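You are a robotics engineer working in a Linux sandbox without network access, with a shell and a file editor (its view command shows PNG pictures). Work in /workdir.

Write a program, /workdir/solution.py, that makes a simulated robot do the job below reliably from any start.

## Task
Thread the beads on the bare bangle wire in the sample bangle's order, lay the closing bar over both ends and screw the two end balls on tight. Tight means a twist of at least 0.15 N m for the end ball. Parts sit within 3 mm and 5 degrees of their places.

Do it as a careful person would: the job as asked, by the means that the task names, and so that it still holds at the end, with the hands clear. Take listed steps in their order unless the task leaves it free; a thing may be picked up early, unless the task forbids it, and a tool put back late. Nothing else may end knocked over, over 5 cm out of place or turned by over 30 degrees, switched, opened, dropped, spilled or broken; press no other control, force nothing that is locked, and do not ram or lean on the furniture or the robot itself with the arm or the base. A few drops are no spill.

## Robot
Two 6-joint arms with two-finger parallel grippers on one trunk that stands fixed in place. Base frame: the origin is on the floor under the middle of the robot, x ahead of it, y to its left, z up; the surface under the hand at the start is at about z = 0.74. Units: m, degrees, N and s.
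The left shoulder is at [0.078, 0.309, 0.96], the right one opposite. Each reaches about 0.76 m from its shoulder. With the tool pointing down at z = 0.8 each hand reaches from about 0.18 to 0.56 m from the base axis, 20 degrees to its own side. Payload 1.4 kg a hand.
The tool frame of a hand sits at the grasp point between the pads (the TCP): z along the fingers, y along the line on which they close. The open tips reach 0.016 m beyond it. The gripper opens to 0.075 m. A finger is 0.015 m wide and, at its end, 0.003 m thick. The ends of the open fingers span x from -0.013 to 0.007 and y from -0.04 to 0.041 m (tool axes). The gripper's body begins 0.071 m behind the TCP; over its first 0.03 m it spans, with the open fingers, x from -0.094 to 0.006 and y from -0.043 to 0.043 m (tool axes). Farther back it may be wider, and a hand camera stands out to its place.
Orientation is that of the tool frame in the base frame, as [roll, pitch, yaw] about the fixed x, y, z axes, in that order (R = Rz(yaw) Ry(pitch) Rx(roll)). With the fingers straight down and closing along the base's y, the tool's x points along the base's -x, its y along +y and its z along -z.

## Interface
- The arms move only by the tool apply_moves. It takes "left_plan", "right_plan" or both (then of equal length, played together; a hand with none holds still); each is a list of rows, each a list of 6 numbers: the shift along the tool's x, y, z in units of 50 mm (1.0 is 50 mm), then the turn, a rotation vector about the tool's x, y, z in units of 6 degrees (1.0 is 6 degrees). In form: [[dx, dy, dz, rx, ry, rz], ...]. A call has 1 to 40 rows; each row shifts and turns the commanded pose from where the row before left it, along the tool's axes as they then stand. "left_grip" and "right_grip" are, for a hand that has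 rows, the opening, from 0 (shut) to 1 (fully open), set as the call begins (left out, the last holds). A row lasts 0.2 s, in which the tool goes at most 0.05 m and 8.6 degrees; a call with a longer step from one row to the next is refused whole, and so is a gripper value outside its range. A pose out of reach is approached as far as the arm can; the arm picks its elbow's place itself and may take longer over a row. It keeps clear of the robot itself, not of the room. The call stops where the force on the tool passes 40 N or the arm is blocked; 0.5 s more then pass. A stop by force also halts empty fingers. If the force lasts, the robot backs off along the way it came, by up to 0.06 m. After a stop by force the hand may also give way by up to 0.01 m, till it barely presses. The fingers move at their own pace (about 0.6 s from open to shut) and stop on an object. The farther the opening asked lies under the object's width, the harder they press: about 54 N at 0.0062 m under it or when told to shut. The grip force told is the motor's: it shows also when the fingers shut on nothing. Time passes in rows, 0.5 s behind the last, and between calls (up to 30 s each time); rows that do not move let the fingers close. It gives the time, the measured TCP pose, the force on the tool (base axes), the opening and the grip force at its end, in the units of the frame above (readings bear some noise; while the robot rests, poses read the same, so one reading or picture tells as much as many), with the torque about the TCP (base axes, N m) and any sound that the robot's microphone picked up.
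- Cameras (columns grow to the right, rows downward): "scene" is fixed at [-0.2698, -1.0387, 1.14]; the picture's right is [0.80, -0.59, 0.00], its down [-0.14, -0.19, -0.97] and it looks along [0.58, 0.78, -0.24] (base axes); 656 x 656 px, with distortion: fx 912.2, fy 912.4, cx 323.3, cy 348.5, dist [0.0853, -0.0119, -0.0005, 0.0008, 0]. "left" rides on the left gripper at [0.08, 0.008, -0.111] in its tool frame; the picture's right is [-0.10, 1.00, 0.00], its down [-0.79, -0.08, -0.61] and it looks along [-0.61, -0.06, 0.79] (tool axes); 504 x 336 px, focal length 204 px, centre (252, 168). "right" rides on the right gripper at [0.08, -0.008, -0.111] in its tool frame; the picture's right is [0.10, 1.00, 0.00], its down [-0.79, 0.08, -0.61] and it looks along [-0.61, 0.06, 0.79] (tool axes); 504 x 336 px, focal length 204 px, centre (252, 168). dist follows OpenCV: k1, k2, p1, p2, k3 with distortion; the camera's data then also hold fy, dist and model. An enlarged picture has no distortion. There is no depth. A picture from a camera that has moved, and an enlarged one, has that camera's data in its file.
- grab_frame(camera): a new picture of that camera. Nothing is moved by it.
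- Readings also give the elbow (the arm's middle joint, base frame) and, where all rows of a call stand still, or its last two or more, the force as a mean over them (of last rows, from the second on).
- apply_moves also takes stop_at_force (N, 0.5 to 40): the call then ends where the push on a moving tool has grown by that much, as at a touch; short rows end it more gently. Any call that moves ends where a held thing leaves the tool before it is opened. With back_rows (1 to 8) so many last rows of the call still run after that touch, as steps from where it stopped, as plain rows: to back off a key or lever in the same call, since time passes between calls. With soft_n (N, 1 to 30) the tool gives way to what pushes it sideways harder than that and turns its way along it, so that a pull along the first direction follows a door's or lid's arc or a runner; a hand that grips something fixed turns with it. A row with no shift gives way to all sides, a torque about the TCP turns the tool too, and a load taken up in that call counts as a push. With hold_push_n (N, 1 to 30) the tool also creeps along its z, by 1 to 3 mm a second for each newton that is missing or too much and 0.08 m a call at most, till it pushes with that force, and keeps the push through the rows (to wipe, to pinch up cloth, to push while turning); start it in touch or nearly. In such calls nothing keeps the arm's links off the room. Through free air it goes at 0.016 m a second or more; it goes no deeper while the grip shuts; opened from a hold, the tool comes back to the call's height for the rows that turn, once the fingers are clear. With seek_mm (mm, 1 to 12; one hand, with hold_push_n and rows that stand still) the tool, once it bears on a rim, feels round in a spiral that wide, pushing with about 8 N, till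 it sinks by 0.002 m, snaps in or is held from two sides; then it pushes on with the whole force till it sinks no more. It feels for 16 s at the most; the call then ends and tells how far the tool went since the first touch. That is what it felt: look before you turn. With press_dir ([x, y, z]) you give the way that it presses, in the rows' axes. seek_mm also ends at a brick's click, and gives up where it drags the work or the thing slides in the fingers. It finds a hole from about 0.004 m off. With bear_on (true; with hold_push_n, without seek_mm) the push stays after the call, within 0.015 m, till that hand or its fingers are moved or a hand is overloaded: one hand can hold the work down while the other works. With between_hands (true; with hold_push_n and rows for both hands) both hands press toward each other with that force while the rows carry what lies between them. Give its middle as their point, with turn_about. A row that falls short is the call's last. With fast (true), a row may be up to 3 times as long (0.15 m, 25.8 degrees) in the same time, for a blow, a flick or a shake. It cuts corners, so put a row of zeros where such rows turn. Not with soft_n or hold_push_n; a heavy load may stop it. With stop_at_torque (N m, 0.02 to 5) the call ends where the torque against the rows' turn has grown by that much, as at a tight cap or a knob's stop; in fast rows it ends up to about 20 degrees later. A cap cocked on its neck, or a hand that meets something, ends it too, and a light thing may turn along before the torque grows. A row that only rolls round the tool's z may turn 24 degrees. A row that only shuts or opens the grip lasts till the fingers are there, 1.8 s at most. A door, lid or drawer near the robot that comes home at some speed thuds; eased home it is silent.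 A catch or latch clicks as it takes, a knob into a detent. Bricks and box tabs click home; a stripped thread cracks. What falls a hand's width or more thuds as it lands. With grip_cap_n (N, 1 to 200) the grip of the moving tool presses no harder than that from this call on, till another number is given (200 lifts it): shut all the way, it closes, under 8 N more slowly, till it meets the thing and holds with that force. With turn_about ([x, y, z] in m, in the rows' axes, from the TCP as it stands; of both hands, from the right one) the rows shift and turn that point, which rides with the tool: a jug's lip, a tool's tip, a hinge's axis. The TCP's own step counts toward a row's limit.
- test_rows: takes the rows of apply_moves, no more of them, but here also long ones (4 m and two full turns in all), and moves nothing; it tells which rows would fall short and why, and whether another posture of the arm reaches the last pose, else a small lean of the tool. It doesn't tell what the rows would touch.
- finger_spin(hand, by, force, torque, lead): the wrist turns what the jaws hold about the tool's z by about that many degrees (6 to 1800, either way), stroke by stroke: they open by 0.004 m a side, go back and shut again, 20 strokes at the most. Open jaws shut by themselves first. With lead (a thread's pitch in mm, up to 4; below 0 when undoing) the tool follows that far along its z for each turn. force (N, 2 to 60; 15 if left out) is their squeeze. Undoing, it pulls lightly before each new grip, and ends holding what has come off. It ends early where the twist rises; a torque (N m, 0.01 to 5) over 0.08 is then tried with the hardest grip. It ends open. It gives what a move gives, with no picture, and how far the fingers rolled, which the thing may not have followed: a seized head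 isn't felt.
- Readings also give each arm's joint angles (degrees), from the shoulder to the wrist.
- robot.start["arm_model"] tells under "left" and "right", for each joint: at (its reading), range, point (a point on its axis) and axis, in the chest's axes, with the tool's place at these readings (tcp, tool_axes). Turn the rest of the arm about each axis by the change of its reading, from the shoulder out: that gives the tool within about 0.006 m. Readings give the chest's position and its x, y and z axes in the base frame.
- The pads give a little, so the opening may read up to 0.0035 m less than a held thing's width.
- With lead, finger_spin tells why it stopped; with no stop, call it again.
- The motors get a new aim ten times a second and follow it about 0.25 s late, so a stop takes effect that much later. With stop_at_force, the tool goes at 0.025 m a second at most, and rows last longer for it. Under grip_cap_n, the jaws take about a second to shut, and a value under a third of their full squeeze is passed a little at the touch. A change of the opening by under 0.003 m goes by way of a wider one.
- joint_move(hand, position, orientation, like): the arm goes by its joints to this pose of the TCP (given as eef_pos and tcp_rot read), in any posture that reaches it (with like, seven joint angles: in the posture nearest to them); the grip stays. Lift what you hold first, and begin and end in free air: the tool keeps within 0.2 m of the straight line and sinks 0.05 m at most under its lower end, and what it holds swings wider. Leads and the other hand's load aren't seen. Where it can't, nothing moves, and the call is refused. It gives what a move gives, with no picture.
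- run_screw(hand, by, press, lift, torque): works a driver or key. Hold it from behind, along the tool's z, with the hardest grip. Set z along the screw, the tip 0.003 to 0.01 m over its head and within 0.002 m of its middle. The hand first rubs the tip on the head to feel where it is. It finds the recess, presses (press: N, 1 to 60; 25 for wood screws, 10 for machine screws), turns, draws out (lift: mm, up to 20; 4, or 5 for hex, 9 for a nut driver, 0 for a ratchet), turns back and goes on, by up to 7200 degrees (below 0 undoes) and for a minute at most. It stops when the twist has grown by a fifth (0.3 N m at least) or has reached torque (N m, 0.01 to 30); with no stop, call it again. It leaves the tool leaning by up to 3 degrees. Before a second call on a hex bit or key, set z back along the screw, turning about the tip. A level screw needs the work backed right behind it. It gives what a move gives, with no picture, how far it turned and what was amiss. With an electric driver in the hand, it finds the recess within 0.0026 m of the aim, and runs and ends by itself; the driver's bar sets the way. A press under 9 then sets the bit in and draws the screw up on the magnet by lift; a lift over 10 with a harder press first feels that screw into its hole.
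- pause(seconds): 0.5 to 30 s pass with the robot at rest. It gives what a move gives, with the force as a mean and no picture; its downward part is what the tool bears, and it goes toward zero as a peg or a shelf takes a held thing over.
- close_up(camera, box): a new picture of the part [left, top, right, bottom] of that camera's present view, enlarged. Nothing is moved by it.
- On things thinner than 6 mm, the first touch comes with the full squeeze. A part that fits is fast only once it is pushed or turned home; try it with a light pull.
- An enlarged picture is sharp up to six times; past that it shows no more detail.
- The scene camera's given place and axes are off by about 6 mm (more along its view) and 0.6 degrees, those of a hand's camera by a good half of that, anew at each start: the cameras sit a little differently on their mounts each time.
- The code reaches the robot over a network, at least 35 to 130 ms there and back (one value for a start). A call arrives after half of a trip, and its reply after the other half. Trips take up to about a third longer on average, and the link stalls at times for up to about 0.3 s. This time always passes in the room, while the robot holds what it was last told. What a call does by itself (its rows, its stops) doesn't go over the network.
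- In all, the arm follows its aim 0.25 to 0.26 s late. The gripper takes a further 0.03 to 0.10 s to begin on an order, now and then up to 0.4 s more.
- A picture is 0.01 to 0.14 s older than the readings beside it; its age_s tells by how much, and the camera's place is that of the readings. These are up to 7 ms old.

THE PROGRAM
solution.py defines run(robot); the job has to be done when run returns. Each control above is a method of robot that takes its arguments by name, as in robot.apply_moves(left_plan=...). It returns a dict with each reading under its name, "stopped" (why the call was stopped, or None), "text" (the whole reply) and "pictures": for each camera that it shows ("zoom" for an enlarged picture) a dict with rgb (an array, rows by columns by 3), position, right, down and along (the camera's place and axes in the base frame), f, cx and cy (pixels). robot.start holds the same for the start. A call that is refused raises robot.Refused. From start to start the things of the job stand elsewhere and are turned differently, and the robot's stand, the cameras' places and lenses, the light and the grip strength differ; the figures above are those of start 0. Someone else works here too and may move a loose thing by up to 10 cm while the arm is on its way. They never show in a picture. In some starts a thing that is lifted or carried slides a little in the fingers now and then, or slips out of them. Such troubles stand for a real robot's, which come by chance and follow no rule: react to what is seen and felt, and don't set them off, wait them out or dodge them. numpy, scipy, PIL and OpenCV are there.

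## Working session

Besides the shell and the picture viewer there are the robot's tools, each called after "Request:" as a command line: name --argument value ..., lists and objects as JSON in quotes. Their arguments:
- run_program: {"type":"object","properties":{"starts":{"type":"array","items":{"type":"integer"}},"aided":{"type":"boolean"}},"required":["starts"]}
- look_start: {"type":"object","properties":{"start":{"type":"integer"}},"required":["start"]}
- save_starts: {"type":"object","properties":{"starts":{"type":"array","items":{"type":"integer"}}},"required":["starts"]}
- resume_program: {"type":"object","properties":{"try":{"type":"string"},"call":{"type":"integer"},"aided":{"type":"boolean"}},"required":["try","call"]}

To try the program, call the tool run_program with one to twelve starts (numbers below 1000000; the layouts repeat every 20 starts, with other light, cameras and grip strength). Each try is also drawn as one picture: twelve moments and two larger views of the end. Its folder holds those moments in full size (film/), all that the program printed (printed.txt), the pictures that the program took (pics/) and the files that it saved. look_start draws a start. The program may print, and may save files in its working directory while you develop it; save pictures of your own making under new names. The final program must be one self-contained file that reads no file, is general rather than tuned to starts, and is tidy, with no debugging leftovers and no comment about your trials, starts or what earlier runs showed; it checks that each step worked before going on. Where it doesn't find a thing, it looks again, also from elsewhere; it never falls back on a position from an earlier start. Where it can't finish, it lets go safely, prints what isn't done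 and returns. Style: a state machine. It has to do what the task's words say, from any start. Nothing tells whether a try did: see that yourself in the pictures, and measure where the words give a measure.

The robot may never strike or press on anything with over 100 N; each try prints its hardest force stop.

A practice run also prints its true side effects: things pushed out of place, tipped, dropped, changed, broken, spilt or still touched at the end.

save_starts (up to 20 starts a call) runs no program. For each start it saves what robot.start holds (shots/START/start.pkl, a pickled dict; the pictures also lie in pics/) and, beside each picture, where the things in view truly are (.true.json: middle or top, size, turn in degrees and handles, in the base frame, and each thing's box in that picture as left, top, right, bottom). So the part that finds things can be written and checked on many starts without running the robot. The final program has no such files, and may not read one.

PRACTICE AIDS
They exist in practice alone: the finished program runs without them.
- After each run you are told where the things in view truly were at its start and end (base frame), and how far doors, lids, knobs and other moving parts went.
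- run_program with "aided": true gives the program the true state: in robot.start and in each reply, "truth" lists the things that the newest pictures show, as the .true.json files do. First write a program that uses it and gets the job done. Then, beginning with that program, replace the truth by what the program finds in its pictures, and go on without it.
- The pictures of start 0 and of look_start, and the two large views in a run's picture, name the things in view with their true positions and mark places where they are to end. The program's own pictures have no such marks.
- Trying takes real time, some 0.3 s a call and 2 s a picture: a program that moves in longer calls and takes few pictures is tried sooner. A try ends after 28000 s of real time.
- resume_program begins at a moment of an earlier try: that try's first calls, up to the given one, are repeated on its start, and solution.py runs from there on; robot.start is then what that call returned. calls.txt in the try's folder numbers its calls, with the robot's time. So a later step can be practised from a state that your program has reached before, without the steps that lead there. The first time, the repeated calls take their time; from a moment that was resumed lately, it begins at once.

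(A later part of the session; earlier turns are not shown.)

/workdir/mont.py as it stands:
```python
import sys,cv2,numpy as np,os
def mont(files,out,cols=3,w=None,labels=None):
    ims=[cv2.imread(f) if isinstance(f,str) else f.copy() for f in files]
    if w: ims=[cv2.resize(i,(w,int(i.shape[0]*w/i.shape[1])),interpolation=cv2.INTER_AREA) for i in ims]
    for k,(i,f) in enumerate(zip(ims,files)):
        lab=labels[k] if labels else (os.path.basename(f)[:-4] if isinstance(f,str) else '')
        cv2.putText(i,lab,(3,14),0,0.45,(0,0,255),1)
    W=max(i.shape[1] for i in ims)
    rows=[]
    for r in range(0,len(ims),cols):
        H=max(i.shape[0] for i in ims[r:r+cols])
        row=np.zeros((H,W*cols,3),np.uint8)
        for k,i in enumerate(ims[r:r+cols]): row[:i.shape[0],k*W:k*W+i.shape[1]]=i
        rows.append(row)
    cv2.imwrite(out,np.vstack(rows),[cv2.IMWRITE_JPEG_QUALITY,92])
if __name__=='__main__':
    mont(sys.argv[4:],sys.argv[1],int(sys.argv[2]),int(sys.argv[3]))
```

Request:
run_program --starts '[1,4,6,7,8,9,11,14,15,17]' --aided true

```text
start 1: the program ran to its end; ended at 43 s after 54 calls; force stops 0; side effects: none; picture: runs/006_start1/film.png
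truly, at the start (base frame, m): teal bead middle [0.531, -0.195, 0.753], turned 175.0 degrees; white bead middle [0.351, -0.433, 0.746], turned 75.0 degrees; pink bead middle [0.382, 0.038, 0.746], turned 178.0 degrees; yellow bead middle [0.391, -0.218, 0.746], turned 144.0 degrees; white bead middle [0.577, -0.106, 0.746], turned 179.0 degrees; purple bead middle [0.65, -0.038, 0.746], turned -70.0 degrees; teal bead middle [0.462, -0.466, 0.746], turned 108.0 degrees; white bead middle [0.746, 0.225, 0.746], turned -71.0 degrees; pink bead middle [0.692, 0.32, 0.746], turned 156.0 degrees; yellow bead middle [0.579, 0.14, 0.753], turned 77.0 degrees; white bead middle [0.696, -0.121, 0.746], turned 42.0 degrees; purple bead middle [0.443, 0.304, 0.746], turned 25.0 degrees; closing bar middle [0.505, 0.366, 0.758], turned -109.0 degrees; end ball middle [0.395, 0.164, 0.747], turned 144.0 degrees; end ball middle [0.346, -0.208, 0.747], turned 151.0 degrees; red bead middle [0.451, -0.171, 0.753], turned -90.0 degrees
truly, at the end (base frame, m): teal bead middle [0.531, -0.195, 0.753], turned 175.0 degrees; white bead middle [0.351, -0.433, 0.746], turned 75.0 degrees; pink bead middle [0.382, 0.038, 0.746], turned 178.0 degrees; yellow bead middle [0.391, -0.218, 0.746], turned 144.0 degrees; white bead middle [0.577, -0.106, 0.746], turned 179.0 degrees; purple bead middle [0.65, -0.038, 0.746], turned -70.0 degrees; teal bead middle [0.462, -0.466, 0.746], turned 108.0 degrees; white bead middle [0.746, 0.225, 0.746], turned -71.0 degrees; pink bead middle [0.692, 0.32, 0.746], turned 156.0 degrees; yellow bead middle [0.579, 0.14, 0.753], turned 77.0 degrees; white bead middle [0.696, -0.121, 0.746], turned 42.0 degrees; purple bead middle [0.443, 0.304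, 0.746], turned 25.0 degrees; closing bar middle [0.505, 0.366, 0.758], turned -109.0 degrees; end ball middle [0.395, 0.164, 0.747], turned 144.0 degrees; end ball middle [0.346, -0.208, 0.747], turned 151.0 degrees; orange bead middle [0.454, -0.277, 0.753], turned -90.0 degrees

start 4: the program ran to its end; ended at 43 s after 54 calls; force stops 0; side effects: none; picture: runs/006_start4/film.png
truly, at the start (base frame, m): teal bead middle [0.369, 0.212, 0.746], turned -84.0 degrees; white bead middle [0.3, -0.166, 0.746], turned -93.0 degrees; pink bead middle [0.704, 0.399, 0.746], turned 106.0 degrees; yellow bead middle [0.65, -0.141, 0.746], turned 10.0 degrees; white bead middle [0.469, -0.039, 0.753], turned -131.0 degrees; purple bead middle [0.648, 0.485, 0.746], turned -6.0 degrees; teal bead middle [0.358, -0.187, 0.746], turned 13.0 degrees; white bead middle [0.692, 0.169, 0.746], turned 165.0 degrees; pink bead middle [0.451, 0.461, 0.746], turned -175.0 degrees; yellow bead middle [0.518, 0.177, 0.746], turned 49.0 degrees; white bead middle [0.399, 0.075, 0.746], turned -75.0 degrees; purple bead middle [0.304, 0.224, 0.746], turned 64.0 degrees; closing bar middle [0.541, 0.534, 0.758], turned -94.0 degrees; end ball middle [0.46, 0.279, 0.754], turned -127.0 degrees; end ball middle [0.418, 0.13, 0.747], turned -74.0 degrees; red bead middle [0.434, -0.027, 0.753], turned -86.0 degrees
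truly, at the end (base frame, m): teal bead middle [0.369, 0.212, 0.746], turned -84.0 degrees; white bead middle [0.3, -0.166, 0.746], turned -93.0 degrees; pink bead middle [0.704, 0.399, 0.746], turned 106.0 degrees; yellow bead middle [0.65, -0.141, 0.746], turned 10.0 degrees; white bead middle [0.469, -0.039, 0.753], turned -131.0 degrees; purple bead middle [0.648, 0.485, 0.746], turned -6.0 degrees; teal bead middle [0.358, -0.187, 0.746], turned 13.0 degrees; white bead middle [0.692, 0.169, 0.746], turned 165.0 degrees; pink bead middle [0.451, 0.461, 0.746], turned -175.0 degrees; yellow bead middle [0.518, 0.177, 0.746], turned 49.0 degrees; white bead middle [0.399, 0.075, 0.746], turned -75.0 degrees; purple bead middle [0.304, 0.224, 0.746], turned 64.0 degrees; closing bar middle [0.541, 0.534, 0.758], turned -94.0 degrees; end ball middle [0.46, 0.279, 0.754], turned -127.0 degrees; end ball middle [0.418, 0.13, 0.747], turned -74.0 degrees; blue bead middle [0.504, 0.338, 0.753], turned -85.0 degrees

start 6: the program ran to its end; ended at 43 s after 54 calls; force stops 0; side effects: none; picture: runs/006_start6/film.png
truly, at the start (base frame, m): teal bead middle [0.59, -0.29, 0.753], turned -131.0 degrees; white bead middle [0.373, -0.279, 0.746], turned -29.0 degrees; pink bead middle [0.803, 0.261, 0.746], turned 65.0 degrees; yellow bead middle [0.585, -0.199, 0.753], turned 49.0 degrees; white bead middle [0.59, -0.127, 0.748], turned 178.0 degrees; purple bead middle [0.477, 0.047, 0.753], turned 121.0 degrees; teal bead middle [0.414, -0.057, 0.746], turned -17.0 degrees; white bead middle [0.46, 0.299, 0.746], turned 106.0 degrees; pink bead middle [0.507, 0.116, 0.753], turned 76.0 degrees; yellow bead middle [0.345, -0.068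, 0.746], turned 163.0 degrees; white bead middle [0.372, -0.325, 0.746], turned -175.0 degrees; purple bead middle [0.668, 0.042, 0.746], turned -87.0 degrees; closing bar middle [0.464, 0.391, 0.758], turned -102.0 degrees; end ball middle [0.378, 0.1, 0.747], turned -122.0 degrees; end ball middle [0.385, -0.147, 0.747], turned 4.0 degrees; red bead middle [0.488, -0.175, 0.753], turned -89.0 degrees
truly, at the end (base frame, m): teal bead middle [0.59, -0.29, 0.753], turned -131.0 degrees; white bead middle [0.373, -0.279, 0.746], turned -29.0 degrees; pink bead middle [0.803, 0.261, 0.746], turned 65.0 degrees; yellow bead middle [0.585, -0.199, 0.753], turned 49.0 degrees; white bead middle [0.59, -0.127, 0.748], turned 178.0 degrees; purple bead middle [0.477, 0.047, 0.753], turned 121.0 degrees; teal bead middle [0.414, -0.057, 0.746], turned -17.0 degrees; white bead middle [0.46, 0.299, 0.746], turned 106.0 degrees; pink bead middle [0.507, 0.116, 0.753], turned 76.0 degrees; yellow bead middle [0.345, -0.068, 0.746], turned 163.0 degrees; white bead middle [0.372, -0.325, 0.746], turned -175.0 degrees; purple bead middle [0.668, 0.042, 0.746], turned -87.0 degrees; closing bar middle [0.464, 0.391, 0.758], turned -102.0 degrees; end ball middle [0.378, 0.1, 0.747], turned -122.0 degrees; end ball middle [0.385, -0.147, 0.747], turned 4.0 degrees; orange bead middle [0.492, -0.281, 0.753], turned -89.0 degrees

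start 7: the program ran to its end; ended at 40 s after 54 calls; force stops 0; side effects: none; picture: runs/006_start7/film.png
truly, at the start (base frame, m): teal bead middle [0.308, -0.237, 0.746], turned -103.0 degrees; white bead middle [0.576, -0.255, 0.753], turned -122.0 degrees; pink bead middle [0.415, -0.024, 0.746], turned 133.0 degrees; yellow bead middle [0.69, -0.328, 0.746], turned 57.0 degrees; white bead middle [0.682, 0.015, 0.746], turned 50.0 degrees; purple bead middle [0.352, 0.317, 0.746], turned 39.0 degrees; teal bead middle [0.368, -0.297, 0.746], turned -44.0 degrees; white bead middle [0.714, 0.062, 0.746], turned 110.0 degrees; pink bead middle [0.346, 0.002, 0.746], turned 38.0 degrees; yellow bead middle [0.408, 0.223, 0.746], turned 150.0 degrees; white bead middle [0.496, -0.344, 0.753], turned -109.0 degrees; purple bead middle [0.581, 0.09, 0.753], turned 112.0 degrees; closing bar middle [0.417, 0.389, 0.758], turned -104.0 degrees; end ball middle [0.506, 0.019, 0.748], turned 8.0 degrees; end ball middle [0.592, -0.11, 0.747], turned 78.0 degrees; red bead middle [0.451, -0.171, 0.753], turned -90.0 degrees
truly, at the end (base frame, m): teal bead middle [0.308, -0.237, 0.746], turned -103.0 degrees; white bead middle [0.576, -0.255, 0.753], turned -122.0 degrees; pink bead middle [0.415, -0.024, 0.746], turned 133.0 degrees; yellow bead middle [0.69, -0.328, 0.746], turned 57.0 degrees; white bead middle [0.682, 0.015, 0.746], turned 50.0 degrees; purple bead middle [0.352, 0.317, 0.746], turned 39.0 degrees; teal bead middle [0.368, -0.297, 0.746], turned -44.0 degrees; white bead middle [0.714, 0.062, 0.746], turned 110.0 degrees; pink bead middle [0.346, 0.002, 0.746], turned 38.0 degrees; yellow bead middle [0.408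, 0.223, 0.746], turned 150.0 degrees; white bead middle [0.496, -0.344, 0.753], turned -109.0 degrees; purple bead middle [0.581, 0.09, 0.753], turned 112.0 degrees; closing bar middle [0.417, 0.389, 0.758], turned -104.0 degrees; end ball middle [0.506, 0.019, 0.748], turned 8.0 degrees; end ball middle [0.592, -0.11, 0.747], turned 78.0 degrees; orange bead middle [0.454, -0.277, 0.753], turned -90.0 degrees

start 8: the program ran to its end; ended at 46 s after 54 calls; force stops 0; side effects: none; picture: runs/006_start8/film.png
truly, at the start (base frame, m): teal bead middle [0.54, -0.381, 0.746], turned 52.0 degrees; white bead middle [0.413, -0.04, 0.746], turned 62.0 degrees; pink bead middle [0.585, 0.287, 0.746], turned 75.0 degrees; yellow bead middle [0.498, -0.282, 0.753], turned -174.0 degrees; white bead middle [0.398, -0.206, 0.746], turned 76.0 degrees; purple bead middle [0.464, 0.276, 0.748], turned -54.0 degrees; teal bead middle [0.619, -0.044, 0.746], turned 109.0 degrees; white bead middle [0.634, 0.012, 0.746], turned 165.0 degrees; pink bead middle [0.419, 0.11, 0.753], turned -159.0 degrees; yellow bead middle [0.3, -0.033, 0.746], turned -52.0 degrees; white bead middle [0.649, -0.159, 0.746], turned 13.0 degrees; purple bead middle [0.577, 0.044, 0.753], turned 60.0 degrees; closing bar middle [0.438, 0.377, 0.758], turned -105.0 degrees; end ball middle [0.272, 0.119, 0.747], turned 31.0 degrees; end ball middle [0.29, -0.166, 0.747], turned 5.0 degrees; red bead middle [0.463, -0.156, 0.753], turned -90.0 degrees
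truly, at the end (base frame, m): teal bead middle [0.54, -0.381, 0.746], turned 52.0 degrees; white bead middle [0.413, -0.04, 0.746], turned 62.0 degrees; pink bead middle [0.585, 0.287, 0.746], turned 75.0 degrees; yellow bead middle [0.498, -0.282, 0.753], turned -174.0 degrees; white bead middle [0.398, -0.206, 0.746], turned 76.0 degrees; purple bead middle [0.464, 0.276, 0.748], turned -54.0 degrees; teal bead middle [0.619, -0.044, 0.746], turned 109.0 degrees; white bead middle [0.634, 0.012, 0.746], turned 165.0 degrees; pink bead middle [0.419, 0.11, 0.753], turned -159.0 degrees; yellow bead middle [0.3, -0.033, 0.746], turned -52.0 degrees; white bead middle [0.649, -0.159, 0.746], turned 13.0 degrees; purple bead middle [0.577, 0.044, 0.753], turned 60.0 degrees; closing bar middle [0.438, 0.377, 0.758], turned -105.0 degrees; end ball middle [0.272, 0.119, 0.747], turned 31.0 degrees; end ball middle [0.29, -0.166, 0.747], turned 5.0 degrees; orange bead middle [0.465, -0.263, 0.753], turned -90.0 degrees

start 9: the program ran to its end; ended at 43 s after 54 calls; force stops 0; side effects: none; picture: runs/006_start9/film.png
truly, at the start (base frame, m): teal bead middle [0.326, -0.239, 0.746], turned 7.0 degrees; white bead middle [0.649, -0.292, 0.746], turned 58.0 degrees; pink bead middle [0.4, 0.0, 0.746], turned 4.0 degrees; yellow bead middle [0.55, -0.228, 0.753], turned -11.0 degrees; white bead middle [0.631, -0.342, 0.746], turned 27.0 degrees; purple bead middle [0.676, 0.252, 0.746], turned -29.0 degrees; teal bead middle [0.302, -0.093, 0.746], turned -16.0 degrees; white bead middle [0.284, 0.085, 0.746], turned -153.0 degrees; pink bead middle [0.604, -0.059, 0.746], turned -48.0 degrees; yellow bead middle [0.601, -0.103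, 0.746], turned 35.0 degrees; white bead middle [0.555, -0.183, 0.753], turned 27.0 degrees; purple bead middle [0.556, 0.287, 0.746], turned -157.0 degrees; closing bar middle [0.521, 0.356, 0.758], turned -68.0 degrees; end ball middle [0.322, 0.062, 0.747], turned -11.0 degrees; end ball middle [0.455, -0.397, 0.747], turned 117.0 degrees; bead dish middle [0.478, 0.516, 0.76], turned -90.0 degrees
truly, at the end (base frame, m): teal bead middle [0.326, -0.239, 0.746], turned 7.0 degrees; white bead middle [0.649, -0.292, 0.746], turned 58.0 degrees; pink bead middle [0.4, 0.0, 0.746], turned 4.0 degrees; yellow bead middle [0.55, -0.228, 0.753], turned -11.0 degrees; white bead middle [0.631, -0.342, 0.746], turned 27.0 degrees; purple bead middle [0.676, 0.252, 0.746], turned -29.0 degrees; teal bead middle [0.302, -0.093, 0.746], turned -16.0 degrees; white bead middle [0.284, 0.085, 0.746], turned -153.0 degrees; pink bead middle [0.604, -0.059, 0.746], turned -48.0 degrees; yellow bead middle [0.601, -0.103, 0.746], turned 35.0 degrees; white bead middle [0.555, -0.183, 0.753], turned 27.0 degrees; purple bead middle [0.556, 0.287, 0.746], turned -157.0 degrees; closing bar middle [0.521, 0.356, 0.758], turned -68.0 degrees; end ball middle [0.322, 0.062, 0.747], turned -11.0 degrees; end ball middle [0.455, -0.397, 0.747], turned 117.0 degrees; orange bead middle [0.447, -0.269, 0.753], turned -89.0 degrees

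start 11: the program ran to its end; ended at 42 s after 54 calls; force stops 0; side effects: none; picture: runs/006_start11/film.png
truly, at the start (base frame, m): teal bead middle [0.66, 0.061, 0.746], turned 101.0 degrees; white bead middle [0.58, -0.337, 0.746], turned -9.0 degrees; pink bead middle [0.282, 0.326, 0.746], turned 151.0 degrees; yellow bead middle [0.434, -0.237, 0.753], turned -101.0 degrees; white bead middle [0.349, -0.018, 0.746], turned -166.0 degrees; purple bead middle [0.38, 0.297, 0.746], turned 44.0 degrees; teal bead middle [0.582, 0.086, 0.746], turned 39.0 degrees; white bead middle [0.541, 0.19, 0.753], turned -87.0 degrees; pink bead middle [0.647, 0.458, 0.746], turned -77.0 degrees; yellow bead middle [0.433, 0.212, 0.748], turned -98.0 degrees; white bead middle [0.363, -0.16, 0.746], turned -166.0 degrees; purple bead middle [0.386, 0.044, 0.746], turned 62.0 degrees; closing bar middle [0.536, 0.476, 0.758], turned -84.0 degrees; end ball middle [0.591, 0.229, 0.754], turned 131.0 degrees; end ball middle [0.613, -0.033, 0.747], turned -138.0 degrees; red bead middle [0.448, -0.069, 0.753], turned -84.0 degrees
truly, at the end (base frame, m): teal bead middle [0.66, 0.061, 0.746], turned 101.0 degrees; white bead middle [0.58, -0.337, 0.746], turned -9.0 degrees; pink bead middle [0.282, 0.326, 0.746], turned 151.0 degrees; yellow bead middle [0.434, -0.237, 0.753], turned -101.0 degrees; white bead middle [0.349, -0.018, 0.746], turned -166.0 degrees; purple bead middle [0.38, 0.297, 0.746], turned 44.0 degrees; teal bead middle [0.582, 0.086, 0.746], turned 39.0 degrees; white bead middle [0.541, 0.19, 0.753], turned -87.0 degrees; pink bead middle [0.647, 0.458, 0.746], turned -77.0 degrees; yellow bead middle [0.433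, 0.212, 0.748], turned -98.0 degrees; white bead middle [0.363, -0.16, 0.746], turned -166.0 degrees; purple bead middle [0.386, 0.044, 0.746], turned 62.0 degrees; closing bar middle [0.536, 0.476, 0.758], turned -84.0 degrees; end ball middle [0.591, 0.229, 0.754], turned 131.0 degrees; end ball middle [0.613, -0.033, 0.747], turned -138.0 degrees; orange bead middle [0.461, -0.175, 0.753], turned -84.0 degrees

start 14: the program ran to its end; ended at 41 s after 54 calls; force stops 0; side effects: none; picture: runs/006_start14/film.png
truly, at the start (base frame, m): teal bead middle [0.359, -0.016, 0.746], turned 60.0 degrees; white bead middle [0.37, 0.042, 0.746], turned 9.0 degrees; pink bead middle [0.539, 0.274, 0.753], turned -146.0 degrees; yellow bead middle [0.395, 0.091, 0.746], turned -99.0 degrees; white bead middle [0.323, -0.279, 0.746], turned 134.0 degrees; purple bead middle [0.489, 0.31, 0.753], turned -2.0 degrees; teal bead middle [0.521, -0.343, 0.746], turned 155.0 degrees; white bead middle [0.23, 0.183, 0.746], turned -65.0 degrees; pink bead middle [0.615, 0.122, 0.746], turned 10.0 degrees; yellow bead middle [0.417, 0.208, 0.753], turned 61.0 degrees; white bead middle [0.636, -0.02, 0.746], turned 145.0 degrees; purple bead middle [0.484, 0.416, 0.746], turned 33.0 degrees; closing bar middle [0.669, 0.438, 0.758], turned -112.0 degrees; end ball middle [0.763, 0.118, 0.747], turned -90.0 degrees; end ball middle [0.569, -0.169, 0.754], turned -23.0 degrees; blue bead middle [0.495, 0.275, 0.753], turned -87.0 degrees
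truly, at the end (base frame, m): teal bead middle [0.359, -0.016, 0.746], turned 60.0 degrees; white bead middle [0.37, 0.042, 0.746], turned 9.0 degrees; pink bead middle [0.539, 0.274, 0.753], turned -146.0 degrees; yellow bead middle [0.395, 0.091, 0.746], turned -99.0 degrees; white bead middle [0.323, -0.279, 0.746], turned 134.0 degrees; purple bead middle [0.489, 0.31, 0.753], turned -2.0 degrees; teal bead middle [0.521, -0.343, 0.746], turned 155.0 degrees; white bead middle [0.23, 0.183, 0.746], turned -65.0 degrees; pink bead middle [0.615, 0.122, 0.746], turned 10.0 degrees; yellow bead middle [0.417, 0.208, 0.753], turned 61.0 degrees; purple bead middle [0.484, 0.416, 0.746], turned 33.0 degrees; closing bar middle [0.669, 0.438, 0.758], turned -112.0 degrees; end ball middle [0.763, 0.118, 0.747], turned -90.0 degrees; end ball middle [0.569, -0.169, 0.754], turned -23.0 degrees; orange bead middle [0.449, -0.182, 0.753], turned -88.0 degrees; blue bead middle [0.495, 0.275, 0.753], turned -87.0 degrees

start 15: the program ran to its end; ended at 45 s after 54 calls; force stops 0; side effects: none; picture: runs/006_start15/film.png
truly, at the start (base frame, m): teal bead middle [0.374, -0.328, 0.746], turned -31.0 degrees; white bead middle [0.685, -0.287, 0.746], turned -169.0 degrees; pink bead middle [0.381, 0.137, 0.746], turned 86.0 degrees; yellow bead middle [0.634, -0.333, 0.746], turned -14.0 degrees; white bead middle [0.396, -0.293, 0.746], turned -81.0 degrees; purple bead middle [0.372, 0.035, 0.746], turned -31.0 degrees; teal bead middle [0.546, -0.368, 0.753], turned -86.0 degrees; white bead middle [0.595, -0.099, 0.746], turned 83.0 degrees; pink bead middle [0.681, -0.001, 0.746], turned -178.0 degrees; yellow bead middle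 [0.335, 0.213, 0.746], turned -120.0 degrees; white bead middle [0.568, -0.404, 0.753], turned 119.0 degrees; purple bead middle [0.585, -0.058, 0.746], turned 36.0 degrees; closing bar middle [0.525, 0.343, 0.758], turned -120.0 degrees; end ball middle [0.292, -0.022, 0.747], turned -34.0 degrees; end ball middle [0.378, -0.35, 0.748], turned -86.0 degrees; red bead middle [0.451, -0.221, 0.753], turned -90.0 degrees
truly, at the end (base frame, m): teal bead middle [0.374, -0.328, 0.746], turned -31.0 degrees; white bead middle [0.685, -0.287, 0.746], turned -169.0 degrees; pink bead middle [0.381, 0.137, 0.746], turned 86.0 degrees; yellow bead middle [0.634, -0.333, 0.746], turned -14.0 degrees; white bead middle [0.396, -0.293, 0.746], turned -81.0 degrees; purple bead middle [0.372, 0.035, 0.746], turned -31.0 degrees; teal bead middle [0.546, -0.368, 0.753], turned -86.0 degrees; white bead middle [0.595, -0.099, 0.746], turned 83.0 degrees; pink bead middle [0.681, -0.001, 0.746], turned -178.0 degrees; yellow bead middle [0.335, 0.213, 0.746], turned -120.0 degrees; white bead middle [0.568, -0.404, 0.753], turned 119.0 degrees; purple bead middle [0.585, -0.058, 0.746], turned 36.0 degrees; closing bar middle [0.525, 0.343, 0.758], turned -120.0 degrees; end ball middle [0.292, -0.022, 0.747], turned -34.0 degrees; end ball middle [0.378, -0.35, 0.748], turned -86.0 degrees; orange bead middle [0.454, -0.327, 0.753], turned -90.0 degrees

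start 17: the program ran to its end; ended at 43 s after 54 calls; force stops 0; side effects: none; picture: runs/006_start17/film.png
truly, at the start (base frame, m): teal bead middle [0.558, -0.238, 0.753], turned -120.0 degrees; white bead middle [0.492, -0.4, 0.746], turned 99.0 degrees; pink bead middle [0.67, 0.069, 0.746], turned -15.0 degrees; yellow bead middle [0.38, -0.147, 0.746], turned -175.0 degrees; white bead middle [0.391, -0.013, 0.746], turned 152.0 degrees; purple bead middle [0.429, -0.104, 0.746], turned -5.0 degrees; teal bead middle [0.348, -0.32, 0.746], turned -29.0 degrees; white bead middle [0.69, 0.205, 0.746], turned 106.0 degrees; pink bead middle [0.574, 0.271, 0.748], turned 179.0 degrees; yellow bead middle [0.388, 0.256, 0.746], turned -137.0 degrees; white bead middle [0.463, -0.113, 0.746], turned -68.0 degrees; purple bead middle [0.629, 0.157, 0.753], turned 25.0 degrees; closing bar middle [0.605, 0.35, 0.758], turned -93.0 degrees; end ball middle [0.434, 0.114, 0.747], turned 44.0 degrees; end ball middle [0.689, -0.193, 0.747], turned 90.0 degrees; bead dish middle [0.528, 0.516, 0.76], turned -90.0 degrees
truly, at the end (base frame, m): teal bead middle [0.558, -0.238, 0.753], turned -120.0 degrees; white bead middle [0.492, -0.4, 0.746], turned 99.0 degrees; pink bead middle [0.67, 0.069, 0.746], turned -15.0 degrees; yellow bead middle [0.38, -0.147, 0.746], turned -175.0 degrees; white bead middle [0.391, -0.013, 0.746], turned 152.0 degrees; purple bead middle [0.429, -0.104, 0.746], turned -5.0 degrees; teal bead middle [0.348, -0.32, 0.746], turned -29.0 degrees; white bead middle [0.69, 0.205, 0.746], turned 106.0 degrees; pink bead middle [0.574, 0.271, 0.748], turned 179.0 degrees; yellow bead middle [0.388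, 0.256, 0.746], turned -137.0 degrees; white bead middle [0.463, -0.113, 0.746], turned -68.0 degrees; purple bead middle [0.629, 0.157, 0.753], turned 25.0 degrees; closing bar middle [0.605, 0.35, 0.758], turned -93.0 degrees; end ball middle [0.434, 0.114, 0.747], turned 44.0 degrees; end ball middle [0.689, -0.193, 0.747], turned 90.0 degrees; orange bead middle [0.504, -0.277, 0.753], turned -90.0 degrees
```

```bash
cd /workdir; python3 -c "
import pickle,numpy as np
from mont import mont
ims=[]
for st in (9,15):
  s,log=pickle.load(open(f'runs/006_start{st}/log.pkl','rb'))
  for l in log:
    if l[1][0]=='side' and l[0]=='left':
        p=l[4]; print(p['f'],(np.array(l[3]['left_eef_pos'])-p['position'])@p['along']/p['f']*1000,'mm/px'); ims.append(np.ascontiguousarray(p['rgb'][:,:,::-1]))
mont(ims,'tmp/a.jpg',2)"
```

```text
8899.3 0.06768536514107854 mm/px
1575.6 0.3823003109926378 mm/px
9972.8 0.09828653437349592 mm/px
1766.4 0.5549093919836956 mm/px
```

View /workdir/tmp/a.jpg

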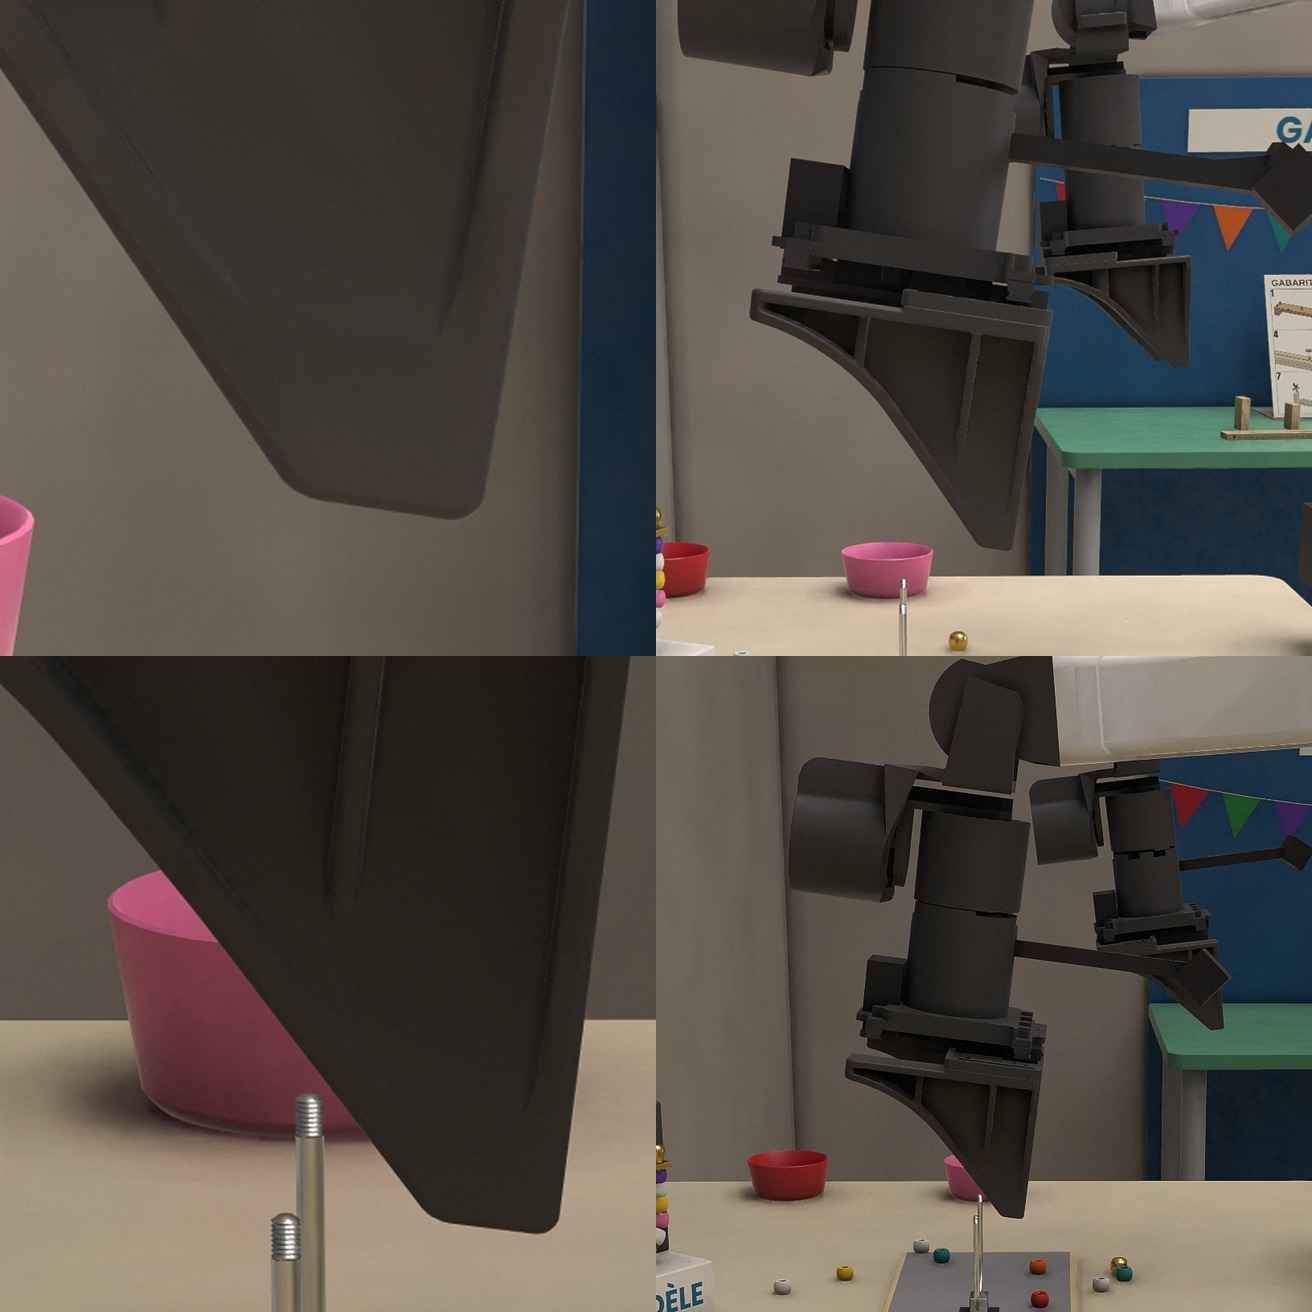

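```bash
mkdir -p /workdir/src && cd /workdir
cat > build.py <<'EOF'
import glob,sys
parts=[open(f).read().strip('\n') for f in sorted(glob.glob('/workdir/src/*.py'))]
open('/workdir/core.py','w').write('\n\n\n'.join(parts)+'\n')
open('/workdir/solution.py','w').write('\n\n\n'.join(parts+[open(f).read().strip('\n') for f in sys.argv[1:]])+'\n')
EOF
cat > src/00_base.py <<'EOF'
"""Make a bangle like the sample: thread the beads, lay the closing bar, screw on the end balls."""
import itertools
from dataclasses import dataclass, field

import cv2
import numpy as np
from scipy.optimize import least_squares
from scipy.spatial.transform import Rotation

# Sizes of the parts and of the work place (m).
TABLE_Z = 0.74
BOARD_HEIGHT = 0.007
RADIUS = 0.008
BEAD_HEIGHT = 0.012
BALL_HEIGHT = 0.015
WIRE_RADIUS = 0.002
WIRE_SPAN = 0.072
WIRE_TOP_Z = TABLE_Z + 0.127
BAR_SIZE = np.array([0.092, 0.016, 0.005])
BAR_REST_Z = TABLE_Z + 0.0185
UP = np.array([0.0, 0.0, 1.0])


class Trouble(Exception):
    """A step did not work out."""


# ---------------------------------------------------------------- geometry

def unit(v):
    v = np.asarray(v, float)
    return v / np.linalg.norm(v, axis=-1, keepdims=True)


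def norm(v):
    return np.linalg.norm(v, axis=-1)


def turn(vector):
    return Rotation.from_rotvec(vector).as_matrix()


def turn_vector(matrix):
    return Rotation.from_matrix(matrix).as_rotvec()


def pose(rotation, position):
    out = np.eye(4)
    out[:3, :3], out[:3, 3] = rotation, position
    return out


def shifted(frame, shift):
    return pose(frame[:3, :3], frame[:3, 3] + shift)


def place(frame, points):
    """Points given in a frame, in the axes that the frame is given in."""
    return np.asarray(points) @ frame[:3, :3].T + frame[:3, 3]


def local(frame, points):
    return (np.asarray(points) - frame[:3, 3]) @ frame[:3, :3]


def tool_rotation(yaw, pitch, roll=0.0):
    """Fingers straight down, then swung out by pitch toward the heading yaw (degrees)."""
    return Rotation.from_euler('ZYZ', [yaw, 180 - pitch, roll], degrees=True).as_matrix()


def pose_with(rotation, tool_point, position):
    """The tool pose that puts a point of the tool at a position."""
    return pose(rotation, np.asarray(position) - rotation @ tool_point)


def heading(v):
    return float(np.degrees(np.arctan2(v[1], v[0])))


def level(degrees):
    a = np.radians(degrees)
    return np.stack([np.cos(a), np.sin(a), np.zeros_like(a)], -1)


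def wrap(degrees, period=360.0):
    return (degrees + period / 2) % period - period / 2


def circle(n):
    return level(np.arange(n) * 360.0 / n)[:, :2]
EOF
cat > src/10_kin.py <<'EOF'
# ---------------------------------------------------------------- arms

JOINTS = [0, 1, 3, 4, 5, 6]
HAND_MASS_POINT = np.array([-0.0445, 0.0, -0.12])


class Chain:
    """Kinematics of one arm, and how the true hand and camera lie off the readings.

    errors: joint offsets (6), sag of the three pitch joints (3), shift of the arm's foot (3),
    turn (3) and shift (3) of the camera on its mount.
    """
    ERROR_SCALE = np.r_[np.radians([0.7, 0.8, 0.8, 3, 3, 3]), np.radians([2, 2, 3]), [0.01] * 3,
                        np.radians([0.35] * 3), [0.006] * 3]

    def __init__(self, start, side):
        model, chest = start['arm_model'][side], np.array(start['chest position'])
        self.side = side
        self.zero = np.radians(model['at'])[JOINTS]
        self.limits = np.radians(model['range'])[JOINTS]
        self.points = np.array(model['point'])[JOINTS] + chest
        self.axes = unit(np.array(model['axis'])[JOINTS])
        self.tool = pose(Rotation.from_matrix(np.transpose(model['tool_axes'])).as_matrix(), model['tcp'] + chest)
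        self.foot = self.points[0]
        self.given_mount = np.linalg.inv(self.read_pose(start)) @ camera_pose(start['pictures'][side])
        self.errors = np.zeros(len(self.ERROR_SCALE))

    def read_pose(self, reading):
        rotation = Rotation.from_euler('xyz', reading[self.side + '_tcp_rot'], degrees=True)
        return pose(rotation.as_matrix(), reading[self.side + '_eef_pos'])

    def read_joints(self, reading):
        seed = np.radians(reading[self.side + '_joint angles'])[JOINTS]
        return self.solve(self.read_pose(reading), seed, self.nominal, margin=-0.05)[0]

    def links(self, q):
        """The tool pose, and each joint's axis and a point on it."""
        frame, axes, points = np.eye(4), np.empty((6, 3)), np.empty((6, 3))
        for i, rotation in enumerate(turn(self.axes * (q - self.zero)[:, None])):
            axes[i], points[i] = frame[:3, :3] @ self.axes[i], place(frame, self.points[i])
            frame = frame @ pose(rotation, self.points[i] - rotation @ self.points[i])
        return frame @ self.tool, axes, points

    def nominal(self, q):
        return self.links(q)[0]

    def jacobian(self, q, tool_point=(0.0, 0.0, 0.0)):
        tool, axes, points = self.links(q)
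        return np.vstack([np.cross(axes, place(tool, tool_point) - points).T, axes.T])

    def true(self, q):
        bent = q + self.errors[:6]
        bent[1:4] -= self.errors[6:9] * (self.jacobian(q, HAND_MASS_POINT)[2, 1:4] + [0.35, 0.25, 0.05])
        return shifted(self.nominal(bent), self.errors[9:12])

    @property
    def mount(self):
        return self.given_mount @ pose(turn(self.errors[12:15]), self.errors[15:18])

    def solve(self, goal, seed, forward=None, margin=0.0):
        """Joint angles for a true tool pose, and by how much they miss it."""
        forward, q = forward or self.true, seed.copy()
        weights = np.array([1, 1, 1, 0.2, 0.2, 0.2])
        for _ in range(25):
            now = forward(q)
            miss = weights * np.r_[goal[:3, 3] - now[:3, 3], turn_vector(goal[:3, :3] @ now[:3, :3].T)]
            if norm(miss) < 3e-6:
                break
            jac = weights[:, None] * self.jacobian(q)
            step = np.linalg.solve(jac.T @ jac + 2e-5 * np.eye(6), jac.T @ miss)
            step *= min(1.0, 0.4 / np.abs(step).max())
            q = np.clip(q + step, self.limits[:, 0] + margin, self.limits[:, 1] - margin)
        return q, norm(miss)
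EOF
cat > src/20_view.py <<'EOF'
# ---------------------------------------------------------------- pictures

def camera_pose(picture):
    axes = np.transpose([picture['right'], picture['down'], picture['along']])
    return pose(Rotation.from_matrix(axes).as_matrix(), picture['position'])


class View:
    """A picture with its pinhole camera."""

    def __init__(self, rgb, focal, centre, frame):
        self.rgb, self.focal, self.centre, self.frame = rgb, focal, np.asarray(centre, float), frame

    @classmethod
    def of(cls, picture, frame):
        return cls(picture['rgb'], picture['f'], [picture['cx'] - 0.5, picture['cy'] - 0.5], frame)

    @property
    def eye(self):
        return self.frame[:3, 3]

    @property
    def matrix(self):
        return np.array([[self.focal, 0, self.centre[0]], [0, self.focal, self.centre[1]], [0, 0, 1]])

    def project(self, points):
        p = local(self.frame, points)
        return self.centre + self.focal * p[..., :2] / np.maximum(p[..., 2:], 1e-4)

    def ray(self, pixels):
        xy = (np.asarray(pixels, float) - self.centre) / self.focal
        return unit(np.concatenate([xy, np.ones_like(xy[..., :1])], -1)) @ self.frame[:3, :3].T

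    def on_level(self, pixels, z):
        return meet_level(self.eye, self.ray(pixels), z)

    def pixels(self, step=1):
        rows, columns = self.rgb.shape[:2]
        return np.stack(np.meshgrid(np.arange(0.0, columns, step), np.arange(0.0, rows, step)), -1)

    def shows(self, points, margin=0.0):
        pixels = self.project(points)
        return np.all((pixels >= margin) & (pixels <= np.array(self.rgb.shape[1::-1]) - 1 - margin), -1)

    def facing(self, point, pixel_size, half):
        """The part round a point, as an upright camera aimed at it would see it: balls are circles there."""
        along = unit(point - self.eye)
        right = unit(np.cross(along, UP + [1e-3, 0, 0]))
        frame = pose(np.transpose([right, np.cross(along, right), along]), self.eye)
        out = View(None, norm(point - self.eye) / pixel_size, [half, half], frame)
        shrink = self.focal / out.focal
        source = cv2.GaussianBlur(self.rgb, (0, 0), 0.45 * shrink) if shrink > 1.3 else self.rgb
        warp = self.matrix @ self.frame[:3, :3].T @ frame[:3, :3] @ np.linalg.inv(out.matrix)
        out.rgb = cv2.warpPerspective(source, warp, (2 * half + 1,) * 2, borderMode=cv2.BORDER_REPLICATE,
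                                      flags=cv2.INTER_CUBIC | cv2.WARP_INVERSE_MAP)
        return out


def meet_level(eye, rays, z):
    return eye + rays * (z - eye[..., 2:]) / np.minimum(rays[..., 2:], -1e-3)


def sample(image, pixels):
    pixels = np.asarray(pixels, np.float32)
    flat = pixels.reshape(-1, pixels.shape[-2], 2)
    out = cv2.remap(image, flat[..., 0], flat[..., 1], cv2.INTER_LINEAR, borderMode=cv2.BORDER_REPLICATE)
    return out.reshape(pixels.shape[:-1] + image.shape[2:])


def tones(rgb, blur=0.7):
    """Lightness, redness and blueness on a log scale, where exposure and colour cast are mere offsets."""
    logs = np.log(cv2.GaussianBlur(rgb.astype(np.float32), (0, 0), blur) + 12)
    red, green, blue = np.moveaxis(logs, -1, 0)
    return np.dstack([(red + green + blue) / 3, 2 * (red - green), 2 * blue - red - green])
EOF
python3 build.py; cat > an4.py <<'EOF'
import pickle,sys,time,glob
from core import *
np.set_printoptions(precision=2,suppress=True,linewidth=200,floatmode='fixed',sign=' ')
# table colour per picture: is exposure constant?
for run in sorted(glob.glob('runs/006_*'))[:5]:
  s,log=pickle.load(open(f'{run}/log.pkl','rb'))
  for side in ('left','right'):
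    out=[]
    for l in log:
        if l[0]!=side or l[1][0]!='view': continue
        v=View.of(l[4],camera_pose(l[4])); X=v.on_level(v.pixels(),0.74)
        m=(X[...,0]>0.25)&(X[...,0]<0.8)&(abs(X[...,1])<0.45)
        F=tones(v.rgb)[m]; F=F[F[:,0]>np.percentile(F[:,0],50)]
        out.append(np.median(F,0))
    out=np.array(out); print(run,side,out[:,0],out[:,1:].mean(0),out[:,1:].std(0))
EOF
python3 an4.py
```

```text
runs/006_start1 left [ 4.75  4.82  4.75  4.76  4.73  4.72  4.75  4.80  4.76  4.76  4.75  4.80] [ 0.11 -0.35] [ 0.00  0.01]
runs/006_start1 right [ 5.01  5.13  5.12  5.14  5.11  5.15  5.08  5.13  5.18  5.12  5.08  5.13] [ 0.11 -0.37] [ 0.00  0.00]
runs/006_start11 left [ 5.23  5.29  5.25  5.25  5.16  5.21  5.31  5.21  5.27  5.26  5.17  5.23] [ 0.16 -0.44] [ 0.00  0.01]
runs/006_start11 right [ 5.31  5.38  5.22  5.27  5.24  5.30  5.15  5.31  5.20  5.37  5.24  5.31] [ 0.12 -0.41] [ 0.00  0.00]
runs/006_start14 left [ 5.38  5.47  5.42  5.44  5.40  5.44  5.39  5.45  5.39  5.45  5.40  5.47] [ 0.15 -0.37] [ 0.00  0.01]
runs/006_start14 right [ 5.33  5.36  5.24  5.35  5.22  5.36  5.39  5.32  5.28  5.40  5.33  5.29] [ 0.12 -0.38] [ 0.01  0.00]
runs/006_start15 left [ 5.02  5.00  5.02  5.07  5.11  5.06  5.03  5.08  5.09  5.12  5.06  5.08] [ 0.22 -0.46] [ 0.00  0.01]
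runs/006_start15 right [ 5.07  5.18  5.09  5.22  5.00  5.10  5.13  5.09  5.21  5.10  5.12  5.17] [ 0.26 -0.45] [ 0.00  0.01]
runs/006_start17 left [ 5.33  5.32  5.28  5.35  5.24  5.36  5.25  5.27  5.21  5.29  5.24  5.31] [ 0.25 -0.44] [ 0.00  0.01]
runs/006_start17 right [ 5.21  5.22  5.17  5.30  5.14  5.27  5.16  5.26  5.28  5.32  5.26  5.32] [ 0.11 -0.34] [ 0.00  0.00]
```

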